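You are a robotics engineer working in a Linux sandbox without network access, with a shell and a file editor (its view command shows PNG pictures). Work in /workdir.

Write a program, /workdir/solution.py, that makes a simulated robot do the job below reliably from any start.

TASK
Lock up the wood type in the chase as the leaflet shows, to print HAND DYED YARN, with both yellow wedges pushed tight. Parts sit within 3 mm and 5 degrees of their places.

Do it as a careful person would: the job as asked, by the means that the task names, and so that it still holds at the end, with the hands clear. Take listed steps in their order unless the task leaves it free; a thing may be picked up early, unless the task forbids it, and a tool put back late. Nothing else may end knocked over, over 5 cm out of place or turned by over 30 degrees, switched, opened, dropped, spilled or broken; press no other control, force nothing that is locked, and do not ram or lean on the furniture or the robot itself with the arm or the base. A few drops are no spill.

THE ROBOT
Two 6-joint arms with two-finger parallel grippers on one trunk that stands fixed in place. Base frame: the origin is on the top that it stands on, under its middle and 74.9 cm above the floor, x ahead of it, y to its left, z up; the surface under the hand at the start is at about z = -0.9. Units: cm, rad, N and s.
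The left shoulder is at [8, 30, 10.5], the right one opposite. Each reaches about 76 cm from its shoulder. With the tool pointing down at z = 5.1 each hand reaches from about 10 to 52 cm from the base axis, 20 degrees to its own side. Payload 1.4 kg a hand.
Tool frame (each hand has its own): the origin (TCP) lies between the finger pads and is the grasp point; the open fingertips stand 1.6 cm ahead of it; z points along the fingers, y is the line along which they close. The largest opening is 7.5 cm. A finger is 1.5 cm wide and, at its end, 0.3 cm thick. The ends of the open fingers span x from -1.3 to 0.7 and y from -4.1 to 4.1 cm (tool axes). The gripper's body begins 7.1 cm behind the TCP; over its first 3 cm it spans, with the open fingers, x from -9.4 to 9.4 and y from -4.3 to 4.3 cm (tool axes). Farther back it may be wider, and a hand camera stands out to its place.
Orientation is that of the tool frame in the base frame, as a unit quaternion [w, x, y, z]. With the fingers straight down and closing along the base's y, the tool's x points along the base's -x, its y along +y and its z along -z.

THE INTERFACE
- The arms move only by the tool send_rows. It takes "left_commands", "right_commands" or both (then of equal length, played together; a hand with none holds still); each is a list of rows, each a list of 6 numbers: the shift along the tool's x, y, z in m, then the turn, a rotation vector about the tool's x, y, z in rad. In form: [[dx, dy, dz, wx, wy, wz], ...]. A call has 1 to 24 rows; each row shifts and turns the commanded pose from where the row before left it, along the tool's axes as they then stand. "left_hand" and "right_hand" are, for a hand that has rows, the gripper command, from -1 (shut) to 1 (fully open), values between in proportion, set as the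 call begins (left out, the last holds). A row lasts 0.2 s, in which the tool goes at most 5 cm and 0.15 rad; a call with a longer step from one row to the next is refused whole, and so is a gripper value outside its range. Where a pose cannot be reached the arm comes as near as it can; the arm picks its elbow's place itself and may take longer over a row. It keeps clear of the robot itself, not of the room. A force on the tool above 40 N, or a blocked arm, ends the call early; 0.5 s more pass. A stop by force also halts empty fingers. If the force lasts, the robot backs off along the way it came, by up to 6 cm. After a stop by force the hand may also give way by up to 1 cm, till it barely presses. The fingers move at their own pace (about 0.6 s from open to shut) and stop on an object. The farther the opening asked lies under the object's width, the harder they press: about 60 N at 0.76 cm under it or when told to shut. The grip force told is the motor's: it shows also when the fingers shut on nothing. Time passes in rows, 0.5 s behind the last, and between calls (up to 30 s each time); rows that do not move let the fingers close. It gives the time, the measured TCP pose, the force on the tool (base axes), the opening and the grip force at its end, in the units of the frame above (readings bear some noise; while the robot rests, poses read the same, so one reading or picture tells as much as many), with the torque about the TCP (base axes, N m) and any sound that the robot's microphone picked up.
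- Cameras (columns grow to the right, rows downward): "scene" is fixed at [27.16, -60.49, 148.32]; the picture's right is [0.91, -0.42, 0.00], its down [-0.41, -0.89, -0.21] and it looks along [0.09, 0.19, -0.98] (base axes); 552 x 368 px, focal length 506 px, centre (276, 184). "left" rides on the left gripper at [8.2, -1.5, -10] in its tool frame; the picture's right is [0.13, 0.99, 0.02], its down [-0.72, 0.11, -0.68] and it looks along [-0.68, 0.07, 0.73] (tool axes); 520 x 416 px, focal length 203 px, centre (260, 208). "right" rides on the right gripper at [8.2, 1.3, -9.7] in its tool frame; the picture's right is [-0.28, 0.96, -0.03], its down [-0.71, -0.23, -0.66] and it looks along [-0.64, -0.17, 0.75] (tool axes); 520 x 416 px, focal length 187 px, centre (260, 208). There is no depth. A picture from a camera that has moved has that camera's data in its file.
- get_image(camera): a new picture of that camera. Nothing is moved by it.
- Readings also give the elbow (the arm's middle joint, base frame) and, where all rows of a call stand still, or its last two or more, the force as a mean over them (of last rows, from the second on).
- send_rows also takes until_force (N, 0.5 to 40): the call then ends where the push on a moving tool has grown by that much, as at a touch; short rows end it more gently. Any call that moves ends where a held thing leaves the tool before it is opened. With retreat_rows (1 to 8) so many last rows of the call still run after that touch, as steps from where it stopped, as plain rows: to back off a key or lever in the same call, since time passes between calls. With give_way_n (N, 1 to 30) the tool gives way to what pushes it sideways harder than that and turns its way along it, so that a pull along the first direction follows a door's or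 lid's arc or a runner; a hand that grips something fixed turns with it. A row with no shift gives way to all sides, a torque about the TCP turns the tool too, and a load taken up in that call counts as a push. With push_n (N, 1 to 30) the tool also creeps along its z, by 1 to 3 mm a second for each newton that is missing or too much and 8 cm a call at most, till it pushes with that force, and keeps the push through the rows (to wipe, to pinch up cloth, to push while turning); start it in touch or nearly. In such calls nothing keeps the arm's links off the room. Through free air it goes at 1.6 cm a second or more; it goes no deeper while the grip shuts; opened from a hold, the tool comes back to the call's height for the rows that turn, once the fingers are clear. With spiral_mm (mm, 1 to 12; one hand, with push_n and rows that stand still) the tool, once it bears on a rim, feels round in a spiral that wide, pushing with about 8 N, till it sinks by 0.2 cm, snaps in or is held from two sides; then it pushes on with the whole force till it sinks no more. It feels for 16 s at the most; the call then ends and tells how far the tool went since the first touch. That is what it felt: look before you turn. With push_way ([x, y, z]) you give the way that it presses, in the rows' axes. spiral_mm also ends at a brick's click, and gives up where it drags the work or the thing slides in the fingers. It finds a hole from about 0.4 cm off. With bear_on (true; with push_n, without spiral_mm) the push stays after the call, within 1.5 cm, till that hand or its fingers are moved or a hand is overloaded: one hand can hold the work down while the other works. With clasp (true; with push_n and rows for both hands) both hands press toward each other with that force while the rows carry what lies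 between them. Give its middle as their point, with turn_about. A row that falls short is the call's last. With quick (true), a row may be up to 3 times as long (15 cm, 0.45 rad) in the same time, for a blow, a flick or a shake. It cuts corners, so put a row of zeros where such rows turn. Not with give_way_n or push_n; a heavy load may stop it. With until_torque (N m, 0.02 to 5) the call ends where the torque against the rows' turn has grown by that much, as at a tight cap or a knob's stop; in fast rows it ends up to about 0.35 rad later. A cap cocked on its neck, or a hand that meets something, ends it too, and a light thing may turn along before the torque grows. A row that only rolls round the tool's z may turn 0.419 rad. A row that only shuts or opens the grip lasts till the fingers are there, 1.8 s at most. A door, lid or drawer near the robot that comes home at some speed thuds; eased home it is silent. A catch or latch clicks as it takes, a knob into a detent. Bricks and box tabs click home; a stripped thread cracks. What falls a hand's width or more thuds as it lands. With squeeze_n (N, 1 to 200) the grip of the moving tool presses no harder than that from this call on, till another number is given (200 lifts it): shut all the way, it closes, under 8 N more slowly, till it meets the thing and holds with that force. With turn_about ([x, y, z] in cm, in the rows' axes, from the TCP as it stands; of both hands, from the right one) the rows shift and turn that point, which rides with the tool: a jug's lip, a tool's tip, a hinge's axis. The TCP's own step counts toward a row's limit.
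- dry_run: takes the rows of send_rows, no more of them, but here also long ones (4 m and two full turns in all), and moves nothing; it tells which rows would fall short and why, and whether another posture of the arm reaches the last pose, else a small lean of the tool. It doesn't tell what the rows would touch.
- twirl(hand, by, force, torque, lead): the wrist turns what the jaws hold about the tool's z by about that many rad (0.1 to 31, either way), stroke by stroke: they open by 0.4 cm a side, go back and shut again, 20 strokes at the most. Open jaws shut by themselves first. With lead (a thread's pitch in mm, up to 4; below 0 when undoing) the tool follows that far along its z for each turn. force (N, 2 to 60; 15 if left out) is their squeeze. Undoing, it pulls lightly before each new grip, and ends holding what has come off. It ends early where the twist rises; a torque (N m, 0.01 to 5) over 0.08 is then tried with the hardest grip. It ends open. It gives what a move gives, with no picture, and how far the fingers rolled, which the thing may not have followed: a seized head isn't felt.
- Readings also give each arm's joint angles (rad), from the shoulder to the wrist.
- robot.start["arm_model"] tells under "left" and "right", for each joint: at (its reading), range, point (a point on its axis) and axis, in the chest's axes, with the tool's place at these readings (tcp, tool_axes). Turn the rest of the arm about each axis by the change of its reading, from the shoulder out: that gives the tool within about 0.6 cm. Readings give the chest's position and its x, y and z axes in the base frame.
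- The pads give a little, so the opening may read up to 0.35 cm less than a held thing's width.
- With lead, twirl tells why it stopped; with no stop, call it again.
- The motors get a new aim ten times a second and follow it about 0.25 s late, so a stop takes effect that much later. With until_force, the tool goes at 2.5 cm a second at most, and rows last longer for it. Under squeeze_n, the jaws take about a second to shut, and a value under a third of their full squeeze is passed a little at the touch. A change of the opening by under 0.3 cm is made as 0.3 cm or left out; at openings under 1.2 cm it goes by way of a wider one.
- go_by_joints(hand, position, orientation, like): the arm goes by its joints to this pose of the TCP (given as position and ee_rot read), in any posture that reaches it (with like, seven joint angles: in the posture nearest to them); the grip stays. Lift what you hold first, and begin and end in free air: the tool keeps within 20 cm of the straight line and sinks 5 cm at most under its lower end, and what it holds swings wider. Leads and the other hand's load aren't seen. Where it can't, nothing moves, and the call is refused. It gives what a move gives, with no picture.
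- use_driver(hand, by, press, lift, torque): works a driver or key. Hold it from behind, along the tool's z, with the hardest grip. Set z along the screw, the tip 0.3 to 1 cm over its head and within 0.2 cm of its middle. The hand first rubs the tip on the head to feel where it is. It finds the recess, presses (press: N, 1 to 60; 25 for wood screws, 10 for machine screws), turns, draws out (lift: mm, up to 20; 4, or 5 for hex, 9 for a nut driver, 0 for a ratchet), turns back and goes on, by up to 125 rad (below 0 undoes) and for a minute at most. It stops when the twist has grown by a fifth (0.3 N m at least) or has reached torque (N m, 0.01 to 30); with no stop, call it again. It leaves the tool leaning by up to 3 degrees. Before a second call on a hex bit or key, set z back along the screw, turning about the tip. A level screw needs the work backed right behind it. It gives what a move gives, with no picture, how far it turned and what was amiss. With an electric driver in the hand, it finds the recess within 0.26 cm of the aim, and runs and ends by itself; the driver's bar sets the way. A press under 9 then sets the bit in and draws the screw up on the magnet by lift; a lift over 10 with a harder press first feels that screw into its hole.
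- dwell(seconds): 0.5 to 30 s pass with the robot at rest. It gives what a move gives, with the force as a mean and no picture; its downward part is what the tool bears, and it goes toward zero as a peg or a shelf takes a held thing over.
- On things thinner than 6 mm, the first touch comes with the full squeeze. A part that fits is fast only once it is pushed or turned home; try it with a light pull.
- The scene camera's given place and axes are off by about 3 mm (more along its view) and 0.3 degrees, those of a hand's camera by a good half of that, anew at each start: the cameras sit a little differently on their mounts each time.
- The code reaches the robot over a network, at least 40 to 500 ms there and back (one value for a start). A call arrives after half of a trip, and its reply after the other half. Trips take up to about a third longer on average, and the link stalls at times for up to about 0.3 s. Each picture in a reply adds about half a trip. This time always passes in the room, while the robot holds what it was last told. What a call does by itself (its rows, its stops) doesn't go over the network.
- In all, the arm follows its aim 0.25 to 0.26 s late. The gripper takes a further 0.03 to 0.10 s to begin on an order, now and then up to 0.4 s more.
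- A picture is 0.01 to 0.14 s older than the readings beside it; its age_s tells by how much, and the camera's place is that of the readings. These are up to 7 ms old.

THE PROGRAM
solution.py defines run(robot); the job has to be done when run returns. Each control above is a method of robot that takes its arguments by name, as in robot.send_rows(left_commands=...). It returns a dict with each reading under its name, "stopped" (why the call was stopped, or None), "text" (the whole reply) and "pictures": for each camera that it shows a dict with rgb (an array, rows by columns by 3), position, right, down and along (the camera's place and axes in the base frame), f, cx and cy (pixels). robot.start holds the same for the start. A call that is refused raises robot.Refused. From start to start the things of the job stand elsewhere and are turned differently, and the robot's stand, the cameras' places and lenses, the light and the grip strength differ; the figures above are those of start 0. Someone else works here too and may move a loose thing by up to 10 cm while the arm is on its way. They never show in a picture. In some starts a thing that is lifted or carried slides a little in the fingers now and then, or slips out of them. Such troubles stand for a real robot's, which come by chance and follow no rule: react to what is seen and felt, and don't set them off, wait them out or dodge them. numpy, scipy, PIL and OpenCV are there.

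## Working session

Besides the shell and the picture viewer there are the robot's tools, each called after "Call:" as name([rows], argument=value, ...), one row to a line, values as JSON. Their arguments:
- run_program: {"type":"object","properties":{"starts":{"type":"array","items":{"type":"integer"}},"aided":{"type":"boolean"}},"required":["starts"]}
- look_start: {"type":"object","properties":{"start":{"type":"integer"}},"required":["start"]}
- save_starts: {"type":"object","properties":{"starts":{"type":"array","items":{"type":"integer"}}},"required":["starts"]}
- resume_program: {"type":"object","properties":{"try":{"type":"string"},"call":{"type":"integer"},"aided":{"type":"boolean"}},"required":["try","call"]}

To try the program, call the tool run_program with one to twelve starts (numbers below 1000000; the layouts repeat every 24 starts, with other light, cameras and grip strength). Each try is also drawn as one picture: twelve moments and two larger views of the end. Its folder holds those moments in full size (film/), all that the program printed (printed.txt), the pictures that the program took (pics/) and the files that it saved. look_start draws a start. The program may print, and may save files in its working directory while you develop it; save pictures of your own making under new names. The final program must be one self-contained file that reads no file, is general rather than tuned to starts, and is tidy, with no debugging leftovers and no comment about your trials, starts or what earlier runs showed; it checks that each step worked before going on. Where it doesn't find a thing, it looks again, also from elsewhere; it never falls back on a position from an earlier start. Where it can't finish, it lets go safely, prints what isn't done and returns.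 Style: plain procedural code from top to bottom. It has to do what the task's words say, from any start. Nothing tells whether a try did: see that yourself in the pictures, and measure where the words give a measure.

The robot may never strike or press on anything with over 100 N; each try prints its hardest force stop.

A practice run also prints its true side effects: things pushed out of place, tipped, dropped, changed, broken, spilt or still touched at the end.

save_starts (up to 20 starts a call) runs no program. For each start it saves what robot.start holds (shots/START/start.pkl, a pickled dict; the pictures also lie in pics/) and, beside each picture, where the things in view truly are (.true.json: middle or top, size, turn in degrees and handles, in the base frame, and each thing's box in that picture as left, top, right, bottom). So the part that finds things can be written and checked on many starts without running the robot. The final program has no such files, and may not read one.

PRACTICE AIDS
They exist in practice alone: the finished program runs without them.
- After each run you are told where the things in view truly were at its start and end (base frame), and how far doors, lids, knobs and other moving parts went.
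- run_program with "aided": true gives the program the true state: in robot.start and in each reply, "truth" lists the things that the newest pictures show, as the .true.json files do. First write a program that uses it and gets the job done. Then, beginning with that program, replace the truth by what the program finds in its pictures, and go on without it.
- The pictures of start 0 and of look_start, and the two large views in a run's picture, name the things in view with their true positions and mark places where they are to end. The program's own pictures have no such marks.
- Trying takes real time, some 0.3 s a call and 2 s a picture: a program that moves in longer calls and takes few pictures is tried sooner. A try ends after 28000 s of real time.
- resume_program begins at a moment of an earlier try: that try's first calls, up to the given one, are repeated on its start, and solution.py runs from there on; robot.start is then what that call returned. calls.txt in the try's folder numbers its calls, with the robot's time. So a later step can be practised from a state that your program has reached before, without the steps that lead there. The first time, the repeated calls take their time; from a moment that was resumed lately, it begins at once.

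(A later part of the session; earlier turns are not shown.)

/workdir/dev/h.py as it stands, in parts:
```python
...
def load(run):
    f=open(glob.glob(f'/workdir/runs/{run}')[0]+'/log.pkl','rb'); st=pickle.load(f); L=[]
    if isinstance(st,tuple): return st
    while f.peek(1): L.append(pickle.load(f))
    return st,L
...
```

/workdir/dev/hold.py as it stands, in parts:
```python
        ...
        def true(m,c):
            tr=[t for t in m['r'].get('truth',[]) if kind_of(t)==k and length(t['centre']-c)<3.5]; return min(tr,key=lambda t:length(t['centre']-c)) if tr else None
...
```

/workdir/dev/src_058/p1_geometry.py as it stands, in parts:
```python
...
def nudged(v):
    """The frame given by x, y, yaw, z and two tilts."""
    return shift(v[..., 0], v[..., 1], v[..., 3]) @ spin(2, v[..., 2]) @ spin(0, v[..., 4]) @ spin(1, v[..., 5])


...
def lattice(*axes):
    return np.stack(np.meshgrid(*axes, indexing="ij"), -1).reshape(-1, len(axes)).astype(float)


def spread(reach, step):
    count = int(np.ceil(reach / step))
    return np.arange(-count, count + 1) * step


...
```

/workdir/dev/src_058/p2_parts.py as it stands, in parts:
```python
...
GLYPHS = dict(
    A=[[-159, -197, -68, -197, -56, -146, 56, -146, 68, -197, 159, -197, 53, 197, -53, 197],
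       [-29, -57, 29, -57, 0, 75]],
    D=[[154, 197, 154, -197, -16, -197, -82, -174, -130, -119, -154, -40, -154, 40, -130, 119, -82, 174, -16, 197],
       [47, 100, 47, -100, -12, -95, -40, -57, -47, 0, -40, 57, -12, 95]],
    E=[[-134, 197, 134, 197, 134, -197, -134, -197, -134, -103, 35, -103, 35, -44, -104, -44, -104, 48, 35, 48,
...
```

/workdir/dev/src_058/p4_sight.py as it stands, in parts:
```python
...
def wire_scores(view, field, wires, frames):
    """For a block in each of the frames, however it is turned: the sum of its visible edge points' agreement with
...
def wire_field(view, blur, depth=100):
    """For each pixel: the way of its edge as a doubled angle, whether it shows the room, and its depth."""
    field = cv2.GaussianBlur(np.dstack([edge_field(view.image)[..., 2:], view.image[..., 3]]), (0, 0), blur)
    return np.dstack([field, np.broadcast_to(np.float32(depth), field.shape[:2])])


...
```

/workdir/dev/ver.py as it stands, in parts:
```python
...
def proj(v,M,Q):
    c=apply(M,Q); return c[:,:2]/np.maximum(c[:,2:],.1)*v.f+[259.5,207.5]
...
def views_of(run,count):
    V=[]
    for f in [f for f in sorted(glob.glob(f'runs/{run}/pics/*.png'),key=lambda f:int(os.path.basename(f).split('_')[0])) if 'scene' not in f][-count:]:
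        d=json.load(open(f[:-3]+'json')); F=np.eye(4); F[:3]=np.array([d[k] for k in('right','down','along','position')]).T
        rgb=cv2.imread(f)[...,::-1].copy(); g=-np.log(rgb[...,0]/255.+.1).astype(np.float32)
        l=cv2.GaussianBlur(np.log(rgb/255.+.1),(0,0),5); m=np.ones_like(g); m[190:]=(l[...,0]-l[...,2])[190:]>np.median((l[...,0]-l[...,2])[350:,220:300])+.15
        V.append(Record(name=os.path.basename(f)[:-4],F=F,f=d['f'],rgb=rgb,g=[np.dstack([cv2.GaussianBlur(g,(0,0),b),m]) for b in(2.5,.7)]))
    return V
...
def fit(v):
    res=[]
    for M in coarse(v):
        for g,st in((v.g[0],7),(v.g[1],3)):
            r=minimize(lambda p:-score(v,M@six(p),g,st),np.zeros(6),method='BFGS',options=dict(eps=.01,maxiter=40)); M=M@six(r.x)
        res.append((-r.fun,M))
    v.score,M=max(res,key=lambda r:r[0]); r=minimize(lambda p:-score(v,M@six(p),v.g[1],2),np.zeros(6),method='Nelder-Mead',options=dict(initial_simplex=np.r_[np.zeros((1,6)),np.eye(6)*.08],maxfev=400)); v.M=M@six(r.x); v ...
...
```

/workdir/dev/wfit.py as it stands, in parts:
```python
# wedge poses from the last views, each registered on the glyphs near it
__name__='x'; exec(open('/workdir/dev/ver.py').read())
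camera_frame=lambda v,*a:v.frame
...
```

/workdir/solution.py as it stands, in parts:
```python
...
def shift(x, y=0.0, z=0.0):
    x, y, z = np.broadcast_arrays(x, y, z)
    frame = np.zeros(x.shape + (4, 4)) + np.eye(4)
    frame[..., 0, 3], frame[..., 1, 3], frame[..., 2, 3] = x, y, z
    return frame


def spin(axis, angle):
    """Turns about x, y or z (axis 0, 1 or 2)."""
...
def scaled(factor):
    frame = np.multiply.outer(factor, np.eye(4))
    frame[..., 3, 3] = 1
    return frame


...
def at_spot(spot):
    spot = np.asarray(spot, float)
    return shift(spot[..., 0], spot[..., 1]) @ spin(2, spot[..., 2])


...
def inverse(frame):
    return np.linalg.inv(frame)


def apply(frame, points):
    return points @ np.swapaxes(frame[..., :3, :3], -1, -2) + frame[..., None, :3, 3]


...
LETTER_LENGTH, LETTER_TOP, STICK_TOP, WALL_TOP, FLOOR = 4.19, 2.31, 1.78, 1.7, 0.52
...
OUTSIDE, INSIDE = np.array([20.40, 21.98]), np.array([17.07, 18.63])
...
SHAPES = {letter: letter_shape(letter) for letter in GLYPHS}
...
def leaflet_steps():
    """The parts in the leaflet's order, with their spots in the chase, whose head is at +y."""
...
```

View /workdir/v/z848.png

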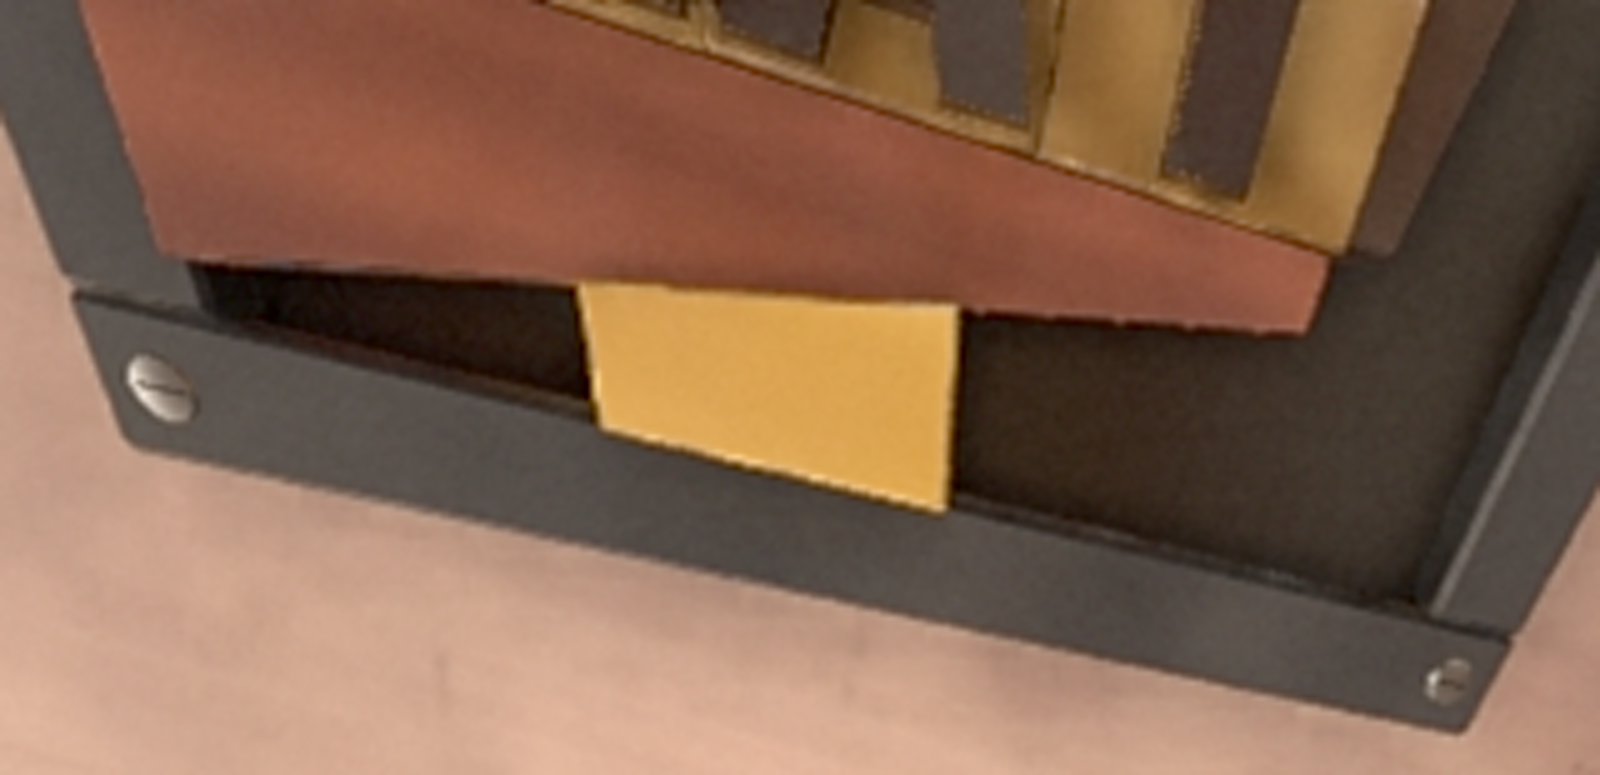

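View /workdir/v/z846.png

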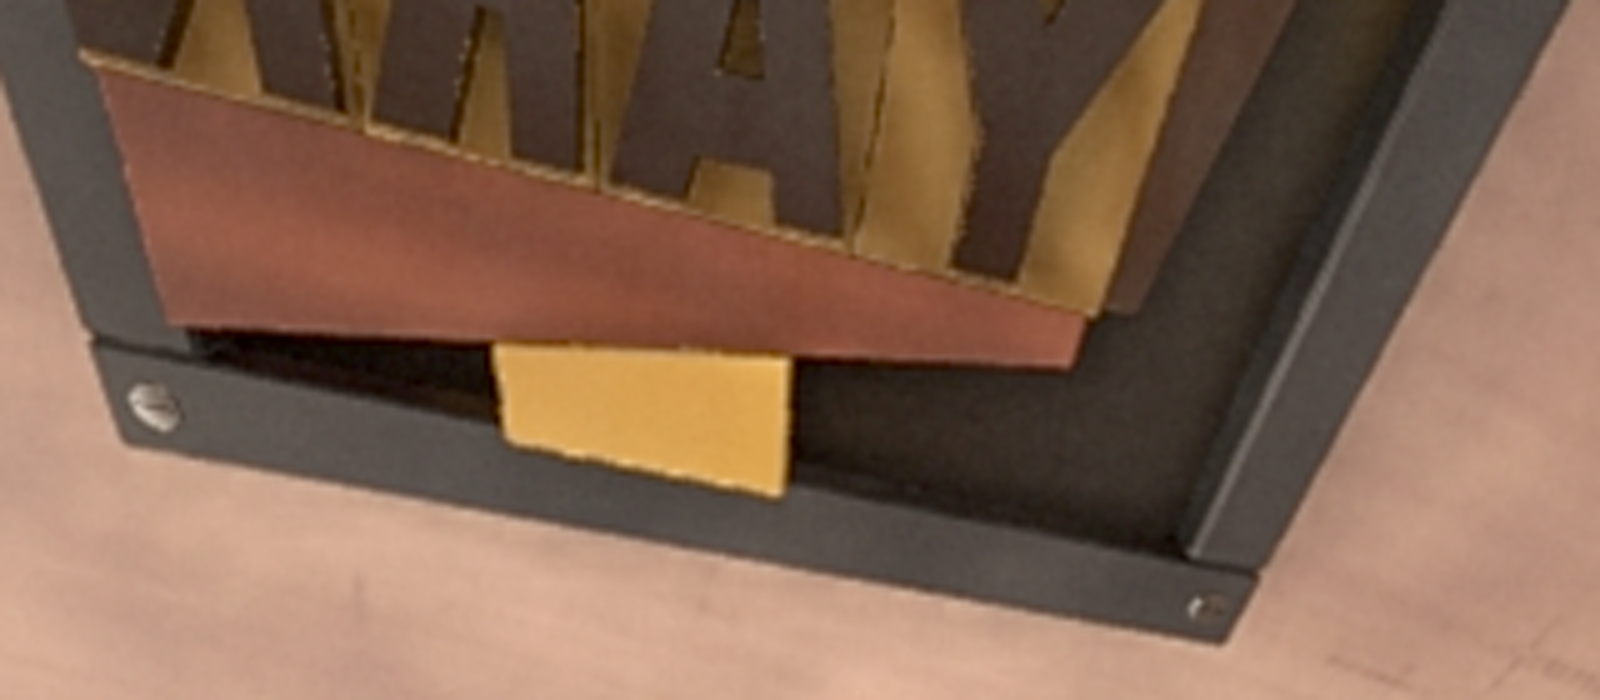

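```bash
cd /workdir && cat > /tmp/t10.py <<'E'
exec(open('/workdir/dev/h.py').read())
from scipy.optimize import least_squares
print(INSIDE,OUTSIDE,WALL_TOP,FLOOR,STICK_TOP)
S=leaflet_steps(); red,w=S[-3],S[-1]
R=apply(at_spot(red.spot),np.c_[SHAPES['red taper'].outline,np.full(4,STICK_TOP+FLOOR)])
W=apply(at_spot(w.spot),np.c_[SHAPES['wedge'].outline,np.full(4,2.08+FLOOR)]); print(R,W)
ox,oy=OUTSIDE/2; ix,iy=INSIDE/2
C=np.array([[-ox,-oy],[ox,-oy],[-ox,-iy],[ox,-iy],[ix,-iy]]); C=np.c_[C,np.full(5,WALL_TOP)]
D={'848':((55,0),[(128,445),(1464,738),(66,280),(1518,635),(1430,610)],[(158,254),(1308,332)],[(946,515),(600,428),(578,283),(961,304)]),
   '846':((85,45),[(124,445),(1224,645),(88,334),(1262,570),(1190,556)],[(170,324),(1072,368)],[(785,498),(506,441),(493,344),(794,356)])}
def cam(n):
    d=json.load(open(f'runs/073_start123/pics/{n}_left.json')); F=np.eye(4); F[:3]=np.array([d[k] for k in('right','down','along','position')]).T
    return inverse(F)@shift(34.3,-.2,-.5)@spin(2,np.radians(-92.7))@scaled(1.0186),d['f']
def six(p):
    M=shift(*p[:3]); M[:3,:3]=Rotation.from_rotvec(p[3:]).as_matrix(); return M
def res(p,names):
    out=[]
    for i,n in enumerate(names):
        o,c,r,ww=D[n]; M,f=cam(n); q=p[4+6*i:10+6*i]
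        P=np.vstack([C,R[:2]+[p[3],0,0],W+p[:3]]); X=apply(six(q)@M,P); uv=X[:,:2]/X[:,2:]*f+[260,208]
        out+=[*(uv-(np.array(c+r+ww)/5+o)).ravel(),*(q[3:]/.1)]
    return np.array(out+[p[1]/.05,p[2]/.5])
for names in(['848'],['846'],['848','846']):
    r=least_squares(res,np.zeros(4+6*len(names)),args=(names,)); s=np.sqrt((r.fun**2).sum()/(len(r.fun)-len(r.x))); sd=np.sqrt(np.diag(np.linalg.inv(r.jac.T@r.jac)))*s
    print(names,'wedge dx,dy,dz / taper dx',np.round(r.x[:4],2),'+-',np.round(sd[:4],2),'rms px',round(s,2))
E
python /tmp/t10.py; cmp solution.py dev/solution_067.py.txt && echo SAME
```

```text
[17.07 18.63] [20.4  21.98] 1.7 0.52 1.78
[[-8.54 -8.72  2.3 ]
 [ 4.82 -6.49  2.3 ]
 [ 4.82 -5.77  2.3 ]
 [-8.54 -5.77  2.3 ]] [[ 0.2  -7.24  2.6 ]
 [-4.05 -7.96  2.6 ]
 [-3.94 -9.31  2.6 ]
 [ 0.37 -9.31  2.6 ]]
['848'] wedge dx,dy,dz / taper dx [-0.87  0.03 -5.09 -0.29] +- [1.09 0.77 4.49 1.12] rms px 16.03
['846'] wedge dx,dy,dz / taper dx [ 0.1  -0.11 -0.67 -0.18] +- [1.62 0.53 0.88 1.19] rms px 10.89
['848', '846'] wedge dx,dy,dz / taper dx [-0.81 -0.03 -5.28 -0.31] +- [0.66 0.63 3.2  0.75] rms px 13.43
SAME
```

```bash
cd /workdir && sed -i 's/np.array(c+r+ww)/np.array(c+r+ww[::-1])/' /tmp/t10.py && python /tmp/t10.py | tail -3; cmp solution.py dev/solution_067.py.txt && cmp solution.py runs/067_start130/solution.py && echo "final = tested build"
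```

```text
['848'] wedge dx,dy,dz / taper dx [ 0.19  0.02  0.38 -0.07] +- [0.08 0.02 0.09 0.04] rms px 0.56
['846'] wedge dx,dy,dz / taper dx [ 0.    0.03  0.28 -0.12] +- [0.08 0.02 0.08 0.05] rms px 0.46
['848', '846'] wedge dx,dy,dz / taper dx [ 0.13  0.03  0.34 -0.09] +- [0.06 0.02 0.06 0.03] rms px 0.51
final = tested build
```

```bash
cd /workdir && sed -n 2388,2535p solution.py; grep -l -i "wedge\|quoin" shots/*/pics/*.true.json 2>/dev/null | head -3; nproc
```

```text
    send(arm, np.linspace(arm.aim, arm.q, 5)[1:])


def drive_wedge(step):
    """Pushes a wedge along its wall until it goes no farther under the step's force, bearing down on it so that
    it does not climb. Where the hand lacks room for the whole way, it pushes part of the way."""
    place, wedge = in_chase(step.spot), step.thing
    way = place[:3, 0]
    distance = max((place - thing_frame(wedge))[:3, 3] @ way, 0)
    arm, tool, far = get_behind(wedge, way[:2], distance)
    if far < distance:
        glide(arm, [tool, shift(*(far * way)) @ tool], 0.4)
        back_off(arm, way[:2])
        job.x[wedge.slot[:2]] += (far - 0.4) * way[:2]
        loosen(wedge, 0.4, 0.05)
        check_on(arm, wedge)
        return
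    home = shift(*((place - thing_frame(wedge)) @ [-2.15, 0, 0, 1])[:2]) @ tool
    glide(arm, [tool, shift(*(0.4 * way)) @ home], 0.4)
    for force in [*np.arange(3, step.force, 2.5), step.force]:
        along = press(arm, home, way, force * (way - [0, 0, 0.4]))
        if along > 0.9:
            break
    relax(arm)
    glide(arm, shift(*((along - 0.9) * way)) @ home, 0.4)
    rise(arm, HOVER)
    job.x[wedge.slot[:3]] = spot_of(shift(*(min(along, 0) * way)) @ place)
    reset_doubt(wedge, [0.3, 0.3, 0.04, 0.12, 0.01, 0.04])
    may_have_slid(way * (0.1 + max(along, 0)) * step.force / TIGHT)
    step.pushes[0] += 1
    step.firm = force > (SNUG + TIGHT) / 2
    check_on(arm, wedge, 1 + (step.force == TIGHT))


def may_have_slid(move):
    """Allows for the whole forme having been pushed along or turned."""
    for share, turn in ((1, 0), (0, length(move) / 20)):
        change = np.zeros(len(job.x))
        for thing in forme():
            x, y = job.x[thing.slot[:2]] - job.x[job.chase.slot[:2]]
            change[thing.slot[:3]] = share * move + turn * np.array([-y, x, 1])
        job.cov += np.outer(change, change)


def end_lifts(wedge):
    """How far a wedge's two ends stand above the chase's floor."""
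    return apply(inverse(in_chase([0, 0, 0])) @ thing_frame(wedge), lattice([-2.15, 2.15], [0], [0]))[:, 2]


def get_on_top(thing, along):
    """Brings shut fingers down to just above a part's top. Returns the arm and the frame in which they touch it."""
    top = apply(shape_frame(thing), np.array([[along, 0, thing.shape.top]]) + [*thing.shape.outline.mean(0), 0])[0]
    yaw, tilt = lattice(spread(3, 0.25), spread(0.6, 0.1)).T
    tools = shift(*top) @ spin(2, yaw) @ DOWN @ spin(1, tilt) @ shift(0, 0, -1.6)
    costs = np.array([strain(arm, thing, tools, 0) + 3 * abs(tilt) + (not arm.at_work) for arm in job.arms])
    if np.isinf(costs.min()):
        raise Trouble(f"the top of the {thing.kind} cannot be reached")
    arm, tool = job.arms[costs.min(1).argmin()], tools[costs.min(0).argmin()]
    travel(arm, reachable(arm, shift(0, 0, 2.5) @ tool), 0)
    descend(arm, shift(0, 0, 0.5) @ tool, 0.15)
    return arm, tool


def tamp(wedge):
    """Presses down a wedge that has climbed."""
    (arm, tool), down = get_on_top(wedge, 2 * end_lifts(wedge).argmax() - 1), np.array([0, 0, -1.0])
    for force in (3, 8, 14, 20):
        press(arm, tool, down, force * down)
    relax(arm)
    rise(arm, HOVER)
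    lay(wedge, job.x[wedge.slot[:3]])


def nudge(thing, tries):
    """Moves a part that is hemmed in to where it has more room: from behind if the fingers fit, else by its top."""
    rim = apply(shape_frame(thing), skin(thing.shape)) * [1, 1, 0] + [0, 0, job.x[LEVEL] + 1.3]
    moves = np.vstack([1.8 * COMPASS, 3 * COMPASS]) @ thing_frame(job.chase)[:3, :3].T
    room = room_around(rim + np.linspace(moves / 3, moves, 3)[:, :, None], 0, [thing])
    merits = job.chance.normal(room.mean((0, 2)) + room[-1].mean(1), 0.01 * min(tries, 5) ** 2)
    moves = moves[np.argsort(-merits), :2]
    for move in 1.8 * unit(moves[:4]):
        if plan_push(thing, unit(move), length(move)):
            arm, tool, far = get_behind(thing, unit(move), length(move))
            glide(arm, [tool, shift(*(far * unit(move))) @ tool], 0.35)
            break
    else:
        (arm, tool), move = get_on_top(thing, 0), moves[0]
        glide(arm, tool, 0.3, force=(0, 0, -4))
        glide(arm, shift(*move) @ tool, 0.4, force=(0, 0, -4))
    job.failed.append(tool)
    rise(arm, HOVER)
    job.x[thing.slot[:2]] += 0.7 * move
    lose(thing, 1.5)


# ---------------------------------------------------------------- the job

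def check_on(arm, thing, count=1, stray=2):
    """Looks at a part so many times, and from elsewhere if need be. One that does not show counts as lost, and a
    letter that leans in the chase is found anew."""
    before, views = job.looks, [look(arm)]
    while len(views) < (count if thing.seen > before else 4) and views[-1]:
        views.append(look_closely(job.x[thing.slot[:3]], views))
    if thing.seen <= before:
        lose(thing, stray)
        raise Trouble(f"the {thing.kind} is gone")
    views = list(filter(None, views))
    if thing.seated and thing.kind in LETTERS and leans(thing, views):
        for _ in range(2):
            views += filter(None, [look_closely(job.x[thing.slot[:3]], views)])
        if leans(thing, views):
            inspect(thing, thing.kind)


def find_chase_again():
    """Looks for a chase that may have been moved, with what lies in it."""
    spot, before = job.x[job.chase.slot[:3]], job.looks
    views = list(islice(sweep(spot[:2], 20), 4))
    if job.chase.seen <= before:
        move = at_spot(find_chase([soften(view) for view in views + [scene_view()]], spot, 12)) @ inverse(at_spot(spot))
        for thing in forme():
            job.x[thing.slot[:3]] = spot_of(move @ thing_frame(thing))
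            loosen(thing, 0.5, 0.05)
        go_over(views)
    job.chase.misses = 0


def faint_finds(views, kind):
    """The finds on the table that pass for a part which has to be there, though it shows poorly, as in glare."""
    finds = discover(views, LETTERS if kind in LETTERS else [kind], job.things)
    return [find for find in finds if find.kind == kind and find.score > 0.3 and find.weight > 1 and find.lead > 0.05]


def search_for(kind, middle, radius, count, may_have_tumbled, in_chase_too=True, faint_too=False):
    """Looks for one more part of a kind, in so many views round a middle. True if it is found."""
    family, lack, known = next(kinds for kinds in FAMILIES if kind in kinds), lacking(kind), len(job.things)
    views, but = list(islice(sweep(middle, radius), count)), job.chase if in_chase_too else None
    for find in take_stock(views, [family], but)[:3] if views else []:
        if lacking(kind) >= lack:
            for _ in range(2):
                views += filter(None, [look_closely(find.spot, views)])
            take_stock(views[-3:], [family], but)
    for find in faint_finds(views, kind)[:1] if faint_too and views and lacking(kind) >= lack else []:
        lay(new_thing(kind, find.spot, 0.3, find.score), find.spot)
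    go_over(views[-5:])
    if may_have_tumbled and kind not in LETTERS and job.things[known:]:
        # On its side a plain block may pass for an upright one, or for another of its family.
        inspect(min(job.things[known:], key=lambda thing: thing.kind != kind), kind)
shots/119/pics/000_left.true.json
shots/119/pics/000_right.true.json
shots/119/pics/000_scene.true.json
2
```

```bash
cd /workdir && cat > dev/wfit3.py <<'E'
# wedge poses (6 dof) from several views, each registered on the glyphs
__name__='x'; exec(open('/workdir/dev/ver.py').read())
camera_frame=lambda v,*a:v.frame
WG=np.vstack([np.concatenate([apply(at_spot(s.spot),SHAPES[s.kind].all_wires[len(SHAPES[s.kind].wires):,0])[:,None],SHAPES[s.kind].all_wires[len(SHAPES[s.kind].wires):,1:]],1) for s in S if s.kind in GLYPHS])
rng=np.random.default_rng(0)
def register(V):
    for v in V: fit(v)
    for v in V:
        v.image=np.dstack([np.log(v.rgb/255.+.12),v.g[0][...,1]]).astype(np.float32); v.centre=np.array([259.5,207.5]); v.frame=np.eye(4)
        Ms=np.array([v.M]+[inverse(v.F)@o.F@o.M for o in V if o.score>5 and o.name[-4:]==v.name[-4:]])
        for blur,steps in((2.5,[.5,.35,.25]),(1.4,[.2,.15,.1]),(.7,[.1,.07,.05,.04,.03,.02,.02,.01])):
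            v.field=wire_field(v,blur)
            for st in steps:
                T=np.concatenate([Ms,v.M[None],np.tile(Ms,(1500//len(Ms),1,1))@shift(2,0,2)@nudged(rng.normal(0,st*np.array([1,1,.08,1,.08,.08]),(1500//len(Ms)*len(Ms),6)))@shift(-2,0,-2)])
                a,c=wire_scores(v,v.field,WG,T); s=a/(c+25); Ms=T[np.argsort(-s)[:10]]
        v.M,v.q=Ms[0],s.max(); v.field=wire_field(v,.8)
def wedge_fit(s,views):
    w=SHAPES['wedge'].wires; w=w[w[:,0,2]>2]
    def sc(P):
        T=at_spot(s.spot)@shift(0,0,2.08)@nudged(P)@shift(0,0,-2.08); a,c=sum(np.array(wire_scores(v,v.field,w,v.M@T)) for v in views); return a/(c+3)
    P=lattice(spread(.9,.1),spread(.3,.1),[0],np.arange(-.3,.9,.1),[0],[0]); P=P[np.argsort(-sc(P))[:10]]
    for st in(.1,.07,.05,.03,.02):
        P=np.r_[P,np.tile(P,(150,1))+rng.normal(0,st*np.array([1,1,.2,1,0,.4]),(1500,6))]; q=sc(P); P=P[np.argsort(-q)[:10]]
    return P[0],q.max()
def crop(v,s,p,half=4,n=300):
    c=proj(v,v.M,np.array([[*s.spot[:2],2.08]]))[0]; r=half*v.f/apply(v.M,np.array([[*s.spot[:2],2.08]]))[0,2]; k=n/2/r
    A=np.array([[k,0,n/2-k*c[0]],[0,k,n/2-k*c[1]]]); im=cv2.warpAffine((255*(v.rgb/255.)**.7).astype(np.uint8),A,(n,n),flags=cv2.INTER_CUBIC)
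    for T,col in((at_spot(s.spot),(0,0,255)),):
        for u in proj(v,v.M@T,np.c_[SHAPES['wedge'].outline,np.full(4,2.08)])@A[:,:2].T+A[:,2]: cv2.circle(im,tuple(np.round(u*16).astype(int)),32,col,-1,cv2.LINE_AA,4)
    cv2.putText(im,f'{v.name} {v.q:.2f}',(3,12),0,.4,(0,255,255)); return im
E
cat > /tmp/t11.py <<'E'
exec(open('/workdir/dev/wfit3.py').read())
V=views_of('072_start123',3)+views_of('073_start123',4)[:2]+views_of('070_start123',2)+views_of('067_start123',2)
register(V)
print([(v.name,round(v.score,1),round(float(v.q),2),np.round(inverse(v.M)[:3,3])) for v in V])
G=[v for v in V if v.q>.3 and v.score>2]
for s in S[-2:]:
    p,q=wedge_fit(s,G); print(np.round(p,2),q)
ims=[crop(v,S[-1],p) for v in V]+[np.zeros((300,300,3),np.uint8)]
cv2.imwrite('v/w123.png',np.vstack([np.hstack(ims[:5]),np.hstack(ims[5:10])])[...,::-1])
E
time python /tmp/t11.py
```

```text
[('846_left', np.float64(4.5), 0.46, array([-0., -3., 21.])), ('849_left', np.float64(8.3), 0.43, array([-12., -12.,  19.])), ('851_left', np.float64(8.2), 0.48, array([-10.,  -6.,  19.])), ('844_left', np.float64(5.3), 0.48, array([ 0., -1., 18.])), ('846_left', np.float64(2.8), 0.42, array([ 0., -4., 16.])), ('848_left', np.float64(2.2), 0.35, array([ -2., -24.,  23.])), ('851_left', np.float64(2.2), 0.36, array([ -2., -24.,  23.])), ('832_left', np.float64(8.0), 0.47, array([ -7., -10.,  16.])), ('835_left', np.float64(9.9), 0.51, array([-4., -7., 23.]))]
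[-0.05 -0.14  0.03  0.05  0.   -0.06] 0.3883791050556718
[-0.29  0.06  0.01  0.29  0.   -0.02] 0.563009946651402
real	0m20.436s
user	0m19.600s
sys	0m1.067s
```

View /workdir/v/w123.png

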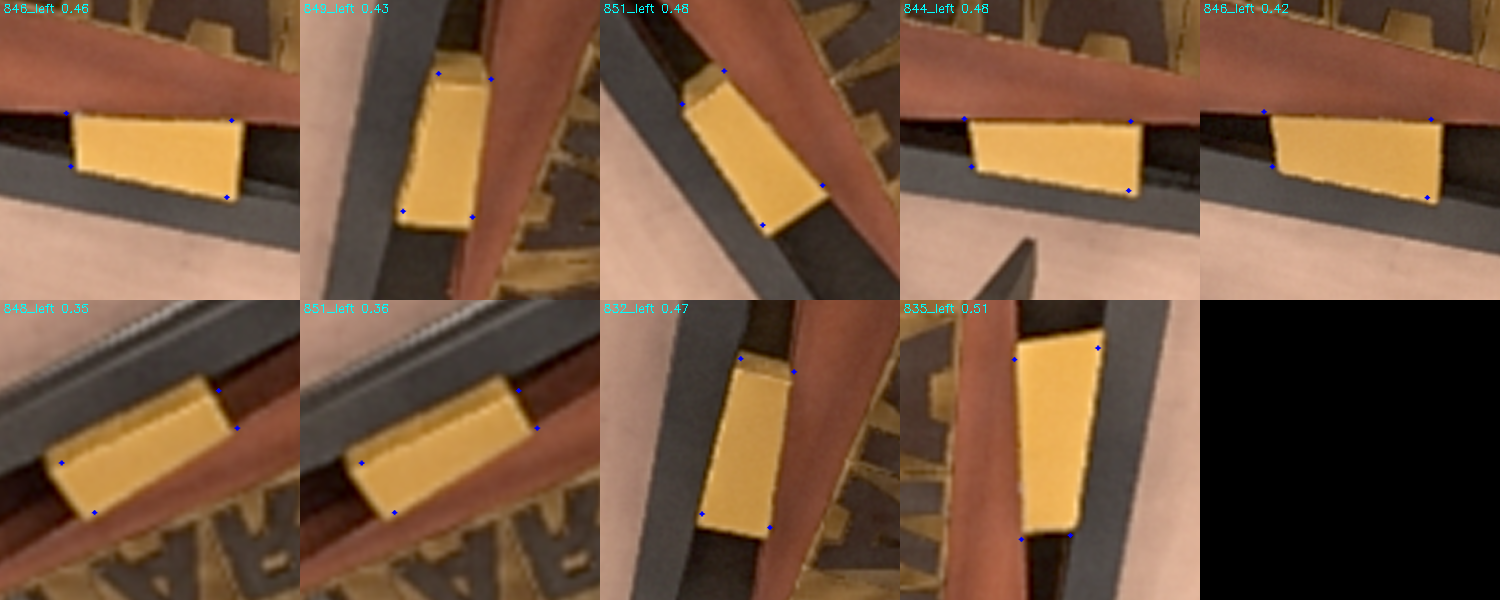

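```bash
cd /workdir; for r in 061 064 067; do ls -ld --time-style=full-iso runs/${r}_* | awk '{print $7,$9}' | sort | sed -n '1p;$p'; done; ls -l --time-style=full-iso dev/solution_06*.txt runs/067_start121/solution.py; sed -n 2566,2747p solution.py; sed -n 2276,2388p solution.py
```

```text
07:29:10.210837409 runs/064_start117
08:01:18.010907869 runs/064_start116
08:56:00.959027858 runs/067_start127
09:18:29.539077147 runs/067_start121
-rw-r--r-- 1 agent agent 136571 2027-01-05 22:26:56.328877758 +0000 dev/solution_060.py.txt
-rw-r--r-- 1 agent agent 137462 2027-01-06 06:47:51.735268876 +0000 dev/solution_061.py.txt
-rw-r--r-- 1 agent agent 138798 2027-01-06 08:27:48.673029841 +0000 dev/solution_067.py.txt
-rw-r--r-- 1 agent agent 138798 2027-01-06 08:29:24.827643860 +0000 runs/067_start121/solution.py
def fetch(step):
    """Takes up the handiest part for a step, or first draws it to where it can be taken."""
    for _ in range(2):
        for thing in job.things:
            if (not loose_parts(step) and step.kind in LETTERS and thing.kind in LETTERS
                    and lacking(thing.kind) < 0 and not thing.seated):
                read_again(thing)
        if not loose_parts(step):
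            for thing in job.things:
                if "taper" in step.kind and "taper" in thing.kind and not thing.seated:
                    forget(thing)
            step.searches += 1
            search_for(step.kind, job.middle, 55, 24, step.fetches > 0, in_chase_too=step.fetches > 0,
                       faint_too=1 < step.searches < 7)
    if not loose_parts(step):
        raise GiveUp(f"no {step.kind} is to be seen")
    if any(near_place(step, thing) for thing in loose_parts(step)):
        return
    parts = sorted(loose_parts(step), key=lambda thing: -thing.trust)
    in_the_way = [thing for thing in parts if job.x[thing.slot[3]]]
    parts = in_the_way or parts[:max(len(parts) + min(lacking(step.kind), 0), 1) + step.stuck // 4]
    set_fixtures(max(0.5 - 0.25 * step.stuck, -0.25))
    plans = [(*(plan_pick(step, thing) if thing.kind == step.kind else plan_turn(thing)), thing) for thing in parts]
    cost, arm, hold, easiest, thing = min(plans, key=lambda plan: plan[0])
    if step.kind in FAMILIES[1] and thing.kind != step.kind and not in_the_way and roll_over(thing):
        return
    if np.isinf(cost) or easiest > 3.5 + step.drags and remoteness(thing_frame(thing)[None, :3, 3]) > 2:
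        drag_cost, *plan = min(((*plan_drag(thing), thing) for thing in parts if not job.x[thing.slot[3]]),
                               key=lambda plan: plan[0], default=[np.inf])
        if drag_cost < min(6 + 1.5 * step.stuck, 20):
            step.drags += 1
            drag(*plan)
            return
    if np.isinf(cost):
        step.stuck, step.pushes = step.stuck + 1, [0, 0]
        if job.x[thing.slot[3]] or thing.kind != step.kind:
            return nudge(thing, step.stuck)
        raise Trouble(f"the {step.kind} cannot be reached")
    step.thing, step.fetches, step.landings, step.pushes = thing, step.fetches + 1, 0, [0, 0]
    take_up(arm, thing, hold)


def near_place(step, thing):
    """Whether a part lies in the chase so that pushing will bring it to a step's place."""
    off = off_place(step, thing)
    return (thing.kind == step.kind and thing.seated and abs(off[2]) < 0.4
            and length(off[:2]) < (7.5 if step.kind == "wedge" else 2.6))


def advance(step):
    """Does the next thing that a step needs. True when it needs nothing more."""
    if step.thing and step.thing.holder:
        arm = step.thing.holder
        if step.thing.kind != step.kind:
            turn_up(step.thing)
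            return False
        deliver(step, step.thing)
        if step.thing.poor_holds and not step.thing.seated and not step.doubted:
            step.doubted = True  # a part that sat badly in the fingers may not lie as it is thought to
            lose(step.thing, 3)
        else:
            check_on(arm, step.thing)
        return False
    step.thing = next((thing for thing in loose_parts(step) if near_place(step, thing)), None)
    if step.thing is None:
        fetch(step)
        return False
    off = off_place(step, step.thing)
    if step.kind == "wedge":
        if step.pushes[1] < 2 and end_lifts(step.thing).max() > 0.25:
            step.pushes = [0, step.pushes[1] + 1]
            tamp(step.thing)
        elif step.pushes[0] < (3 if shortfall(step) > (0.25 if step.force == TIGHT else 3) else 1):
            drive_wedge(step)
        else:
            return True
        return False
    if (step.done or not -0.33 < (off[:2] * [1, -1]).min() < 0.6) and step.inspections < 2:
        step.inspections += 1
        inspect(step.thing, step.kind)
    elif excess(step).max() > 0:
        axis = excess(step).argmax()
        step.pushes[axis] += 1
        push_home(step, axis)
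    elif step.kind == "dark taper" and step.inspections < 5 and is_perched(step):
        step.inspections += 1
        inspect(step.thing, step.kind)
    else:
        return True
    return False


def regroup():
    """After a trouble, gets the hands clear and checks on whatever is in doubt."""
    for arm in job.arms:
        if arm.held and arm.gap < 0.4:
            thing = arm.held
            let_go(thing)
            lose(thing, 4)
        recover(arm)
        if tool_frame(arm)[2, 3] < job.x[LEVEL] + HOVER + 1:
            rise(arm, job.x[LEVEL] + HOVER + 2.5 - tool_frame(arm)[2, 3])
    if job.chase.misses > 2:
        find_chase_again()
    for thing in job.things:
        if any(step.done and thing is step.thing for step in job.steps):
            continue
        if thing.empty_grips > 1:
            job.phantoms.append(footprint(thing.kind, job.x[thing.slot[:3]]))
            forget(thing)
        elif thing.misses > 2 and thing is not job.chase and not any(arm.held for arm in job.arms):
            check_on(max(job.arms, key=lambda arm: arm.at_work), thing, stray=0)


def still_done(step):
    return (step.done and any(thing is step.thing for thing in job.things) and near_place(step, step.thing)
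            and (step.kind == "wedge" or job.steps[-2].done or excess(step).max() < 0.7))


def next_step():
    return next((step for step in job.steps if not still_done(step)), None)


def carry_out(step):
    """Works at a step until it is done, or, with its part still on the table, an earlier step has come undone."""
    trouble = None
    for _ in range(60):
        try:
            if trouble:
                regroup()
            trouble = None
            find_lost()
            step.done = advance(step)
            begun = step.thing and (step.thing.holder or step.thing.seated)
            if step.done or not begun and next_step() is not step:
                return
        except Trouble as new_trouble:
            trouble = new_trouble
    raise GiveUp(trouble or f"the {step.kind} will not go into its place")


def lock_up():
    """Puts the parts in, with the wedges snug, and then pushes the wedges tight."""
    for _ in range(2 * len(job.steps)):
        if next_step():
            carry_out(next_step())
        elif job.steps[-1].force < TIGHT:
            for step in job.steps[-2:]:
                step.force, step.done, step.pushes = TIGHT, False, [0, 0]


def put_aside(arm):
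    """Sets down on the table what a hand still holds."""
    for _ in range(4):
        try:
            regroup()
            if arm.held:
                frames, costs = free_frames(arm.held)
                costs = costs + strain(arm, arm.held, frames @ planning_hold(arm.held), arm.gap + 1.5)
                set_down(arm.held, lambda _: shift(0, 0, [0.5, -0.15]) @ frames[costs.argmin()], False)
            return
        except Trouble:
            continue


def run(robot):
    begin(robot)
    try:
        survey()
        lock_up()
    except (GiveUp, Trouble) as reason:
        print("Giving up:", reason)
    for arm in job.arms:
        if arm.held:
            put_aside(arm)
    park_both()
    for number, step in enumerate(job.steps, 1):
        # Strips and tapers show poorly in the full chase, but the wedges get home only if they are home too.
        if not still_done(step) or step.kind not in FAMILIES[1] and abs(shortfall(step)) > 0.3:
            print(f"Not done: part {number} ({step.kind}) is not in its place.")
        elif step.kind == "wedge" and not step.firm:
            print(f"Not done: part {number} (wedge) is not tight.")
# ---------------------------------------------------------------- pushing parts home

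SNUG, TIGHT = 4, 16  # the forces on the wedges


def off_place(step, thing):
    """How far a part is from a step's place, along the chase's axes: x, y and yaw."""
    off = spot_of(inverse(in_chase([*step.spot[:2], 0])) @ thing_frame(thing))
    return np.r_[off[:2], wrap(off[2] - step.spot[2], thing.shape.period)]


def shortfall(step):
    """How far a step's part has yet to be pushed."""
    off = off_place(step, step.thing)[:2]
    return -off @ spin(2, step.spot[2])[:2, 0] if step.kind == "wedge" else (off * [1, -1]).max()


def excess(step):
    """How much more than is accepted a step's part is short of the left wall and the head. Each push that has not
    helped makes more acceptable."""
    off = off_place(step, step.thing)
    return off[:2] * [1, -1] + abs(off[2]) - np.interp(step.pushes, [0, 1, 3, 4, 8], [0.15, 0.22, 0.35, 0.9, 1.7])


def run_up(thing):
    return 0.3 if "taper" in thing.kind else 0.55


def plan_push(thing, way, distance):
    """To push a part one way: the arm, the frame of its shut fingers as they touch, and how far they can go.
    None if they have no room."""
    frame = thing_frame(thing)
    corners = footprint(thing.kind, spot_of(frame))
    side = (outward(corners) @ way).argmin()
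    inward, ends = -outward(corners)[side], corners[[side, (side + 1) % 4]]
    half = length(ends[1] - ends[0]) / 2
    face = shift(*ends.mean(0), frame[2, 3]) @ spin(2, np.arctan2(inward[1], inward[0]))
    levels = [0.55] + [0.95, 1.35] * ("taper" in thing.kind or not thing.seated) + [2.1, 2.6] * ("fallen" in thing.kind)
    yaw, lean, tilt, aside, height = lattice(np.arange(8) * np.pi / 4, [-0.3, -0.15, 0, 0.15, 0.3, 0.45, 0.6],
                                             spread(0.5, 0.17), spread(2, 1) * max(0.25, 0.22 * half), levels).T
    tools = spin(1, -lean) @ spin(0, tilt) @ spin(2, yaw) @ DOWN @ shift(0, 0, -1.5)
    points = apply(tools, SHUT_BALLS[:, :3])
    lift = height * job.x[SIZE] - (points[..., 2] - SHUT_BALLS[:, 3]).min(1)
    heights, fronts = points[..., 2] + lift[:, None], points[..., 0] + SHUT_BALLS[:, 3]
    lead, tip_lead = (np.where(heights < top, fronts, -9).max(1)
                      for top in (thing.shape.top * job.x[SIZE], height[:, None] + 0.65))
    tools = face @ shift(-lead, aside, lift) @ tools
    astray = np.where(heights < height[:, None] + 0.65, abs(points[..., 1] + aside[:, None]), 9).min(1)
    awkward = (3 * np.maximum(lead - tip_lead, 0) + 5 * (height - 0.55) ** 2
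               + 2 * lean ** 2 + 3 * tilt ** 2 + 1.2 * abs(np.sin(2 * yaw))
               + 2 * (aside / max(half, 1)) ** 2 + 8 * np.maximum(astray + 0.2 - half, 0) + tried_before(tools))
    awkward[lead < -1] = np.inf  # the fingertips would pass over the part
    plans = []
    for arm in job.arms:
        costs = awkward + strain(arm, None, shift(*(-run_up(thing) * way)) @ tools, 0) + 2 * (not arm.at_work)
        fair = np.argsort(costs)[:150]
        for far in [distance, *np.arange(1.5, distance - 1.5, 1.5)]:
            total = (costs[fair] + 0.5 * strain(arm, thing, shift(*(far * way)) @ tools[fair], 0)
                     + 2 * (distance - far) ** 0.5)
            plans.append((total.min(), arm, tools[fair[total.argmin()]], far))
    cost, *plan = min(plans, key=lambda plan: plan[0])
    return plan if np.isfinite(cost) else None


def get_behind(thing, way, distance):
    """Brings shut fingers down behind a part. Returns the plan for the push, brought up to date."""
    plan, back = plan_push(thing, way, distance), -run_up(thing) * way
    if not plan:
        raise Trouble(f"the fingers find no room beside the {thing.kind}")
    arm, tool, far = plan
    beside = inverse(thing_frame(thing)) @ tool
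    travel(arm, reachable(arm, shift(*back, 2.8) @ tool), 0)
    look(arm)
    tool = thing_frame(thing) @ beside
    descend(arm, shift(*back, 2.2) @ tool, 0.15)
    glide(arm, shift(*back) @ tool, within=0.25)
    return arm, tool, far


def back_off(arm, way):
    tool = shift(*(-0.4 * way)) @ tool_frame(arm)
    glide(arm, shift(0, 0, [0, HOVER]) @ tool, within=np.inf)


def push_home(step, axis):
    """Pushes a part to the left wall (axis 0) or to the head (axis 1), and a little the other way too."""
    homeward = (thing_frame(job.chase)[:2, :2] * [-1, 1]).T
    way, distance = homeward[axis], max((off_place(step, step.thing)[:2] * [1, -1])[axis], 0)
    arm, tool, _ = get_behind(step.thing, way, distance)
    glide(arm, [tool, shift(*((distance + 0.7) * way + 0.35 * homeward[1 - axis])) @ tool], 0.35)
    if step.pushes[axis] > 2:
        job.failed.append(tool)
    back_off(arm, way)
    closed = off_place(step, step.thing) * [1 - axis, axis, 0.8]
    job.x[step.thing.slot[:3]] -= thing_frame(job.chase)[:3, :3] @ closed
    loosen(step.thing, 0.2 + 0.2 * distance, 0.2 / length(step.thing.shape.outline).max())
    check_on(arm, step.thing)


def press(arm, line, way, force):
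    """Presses the fingertips with a force (x, y, z), keeping them on the line that runs one way through a tool
    frame. Returns how far along it they are."""
    off = (apply(tool_frame(arm), TIP) - apply(line, TIP))[0]
    astray = off - (off @ way) * way
    q = reachable(arm, shift(*(off - astray)) @ line)
    lead = leverage(arm, q, force - 0.25 * length(force) * np.tanh(astray / 0.5))
    aim = q + arm.bias + lead + FRICTION_LAG * np.tanh(lead * STIFFNESS / length(force) / 10) / 2
    send(arm, [*np.linspace(arm.aim, aim, 4)[1:], aim])
    return (apply(tool_frame(arm), TIP) - apply(line, TIP))[0] @ way


def relax(arm):
    send(arm, np.linspace(arm.aim, arm.q, 5)[1:])ls: cannot access 'runs/061_*': No such file or directory
```

```bash
cd /workdir && cat > dev/w3.py <<'E'
exec(open('/workdir/dev/wfit3.py').read())
for run in sys.argv[1:]:
    V=views_of(run,5); register(V); ok=lambda V:[v for v in V if v.q>.3 and v.score>1.5]
    o=[wedge_fit(S[-2],ok(V)),wedge_fit(S[-1],ok(V[-2:]) or V[-2:])]
    print(run,[tuple(int(c) for c in np.round(inverse(v.M)[:3,3])) for v in ok(V[-2:])],*[f'{n} x{p[0]:.2f} y{p[1]:.2f} z{p[3]:.2f} tilt{p[5]:.2f} q{q:.2f}' for n,(p,q) in zip(('| side','| foot'),o)],flush=True)
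E
(OMP_NUM_THREADS=1 python dev/w3.py 067_start12{1,2,3,4,5} & OMP_NUM_THREADS=1 python dev/w3.py 067_start12{6,8,9} 067_start130; wait); python - <<'E'
import json
for t in json.load(open('/workdir/shots/119/pics/000_scene.true.json')) if isinstance(json.load(open('/workdir/shots/119/pics/000_scene.true.json')),list) else []:
    if any(k in t['name'] for k in('wedge','chase','taper')): print(t)
E
```

```text
067_start126 [(-6, -9, 17), (-4, -2, 20)] | side x-0.11 y-0.01 z0.13 tilt-0.02 q0.54 | foot x-0.11 y0.03 z0.36 tilt0.04 q0.53
067_start121 [(-5, -7, 17), (-2, -13, 20)] | side x-0.03 y0.05 z-0.01 tilt-0.04 q0.47 | foot x-0.18 y0.01 z0.20 tilt0.04 q0.53
067_start128 [(-6, -10, 17), (-3, -3, 22)] | side x-0.03 y-0.00 z0.17 tilt-0.02 q0.49 | foot x0.22 y0.03 z0.39 tilt0.01 q0.54
067_start122 [(13, -9, 12), (1, -12, 18)] | side x0.14 y-0.07 z0.17 tilt0.02 q0.55 | foot x-0.32 y-0.02 z0.19 tilt-0.02 q0.51
067_start129 [(-7, -7, 16), (-4, -15, 18)] | side x-0.27 y0.01 z0.08 tilt-0.01 q0.48 | foot x0.15 y0.02 z0.12 tilt0.05 q0.48
067_start123 [(-7, -10, 16), (-4, -7, 23)] | side x0.03 y-0.03 z0.11 tilt-0.02 q0.46 | foot x-0.16 y0.07 z0.55 tilt0.01 q0.54
067_start130 [(-6, -7, 15), (2, -9, 19)] | side x0.10 y-0.12 z-0.21 tilt-0.05 q0.50 | foot x-0.23 y0.04 z0.34 tilt0.02 q0.60
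067_start124 [(-7, -7, 17), (3, -8, 24)] | side x-0.25 y-0.01 z0.24 tilt-0.05 q0.58 | foot x0.16 y0.05 z0.50 tilt0.06 q0.59
067_start125 [(-7, -7, 17), (-1, -12, 21)] | side x-0.09 y0.03 z0.16 tilt-0.04 q0.55 | foot x-0.16 y0.04 z0.35 tilt-0.01 q0.57
```

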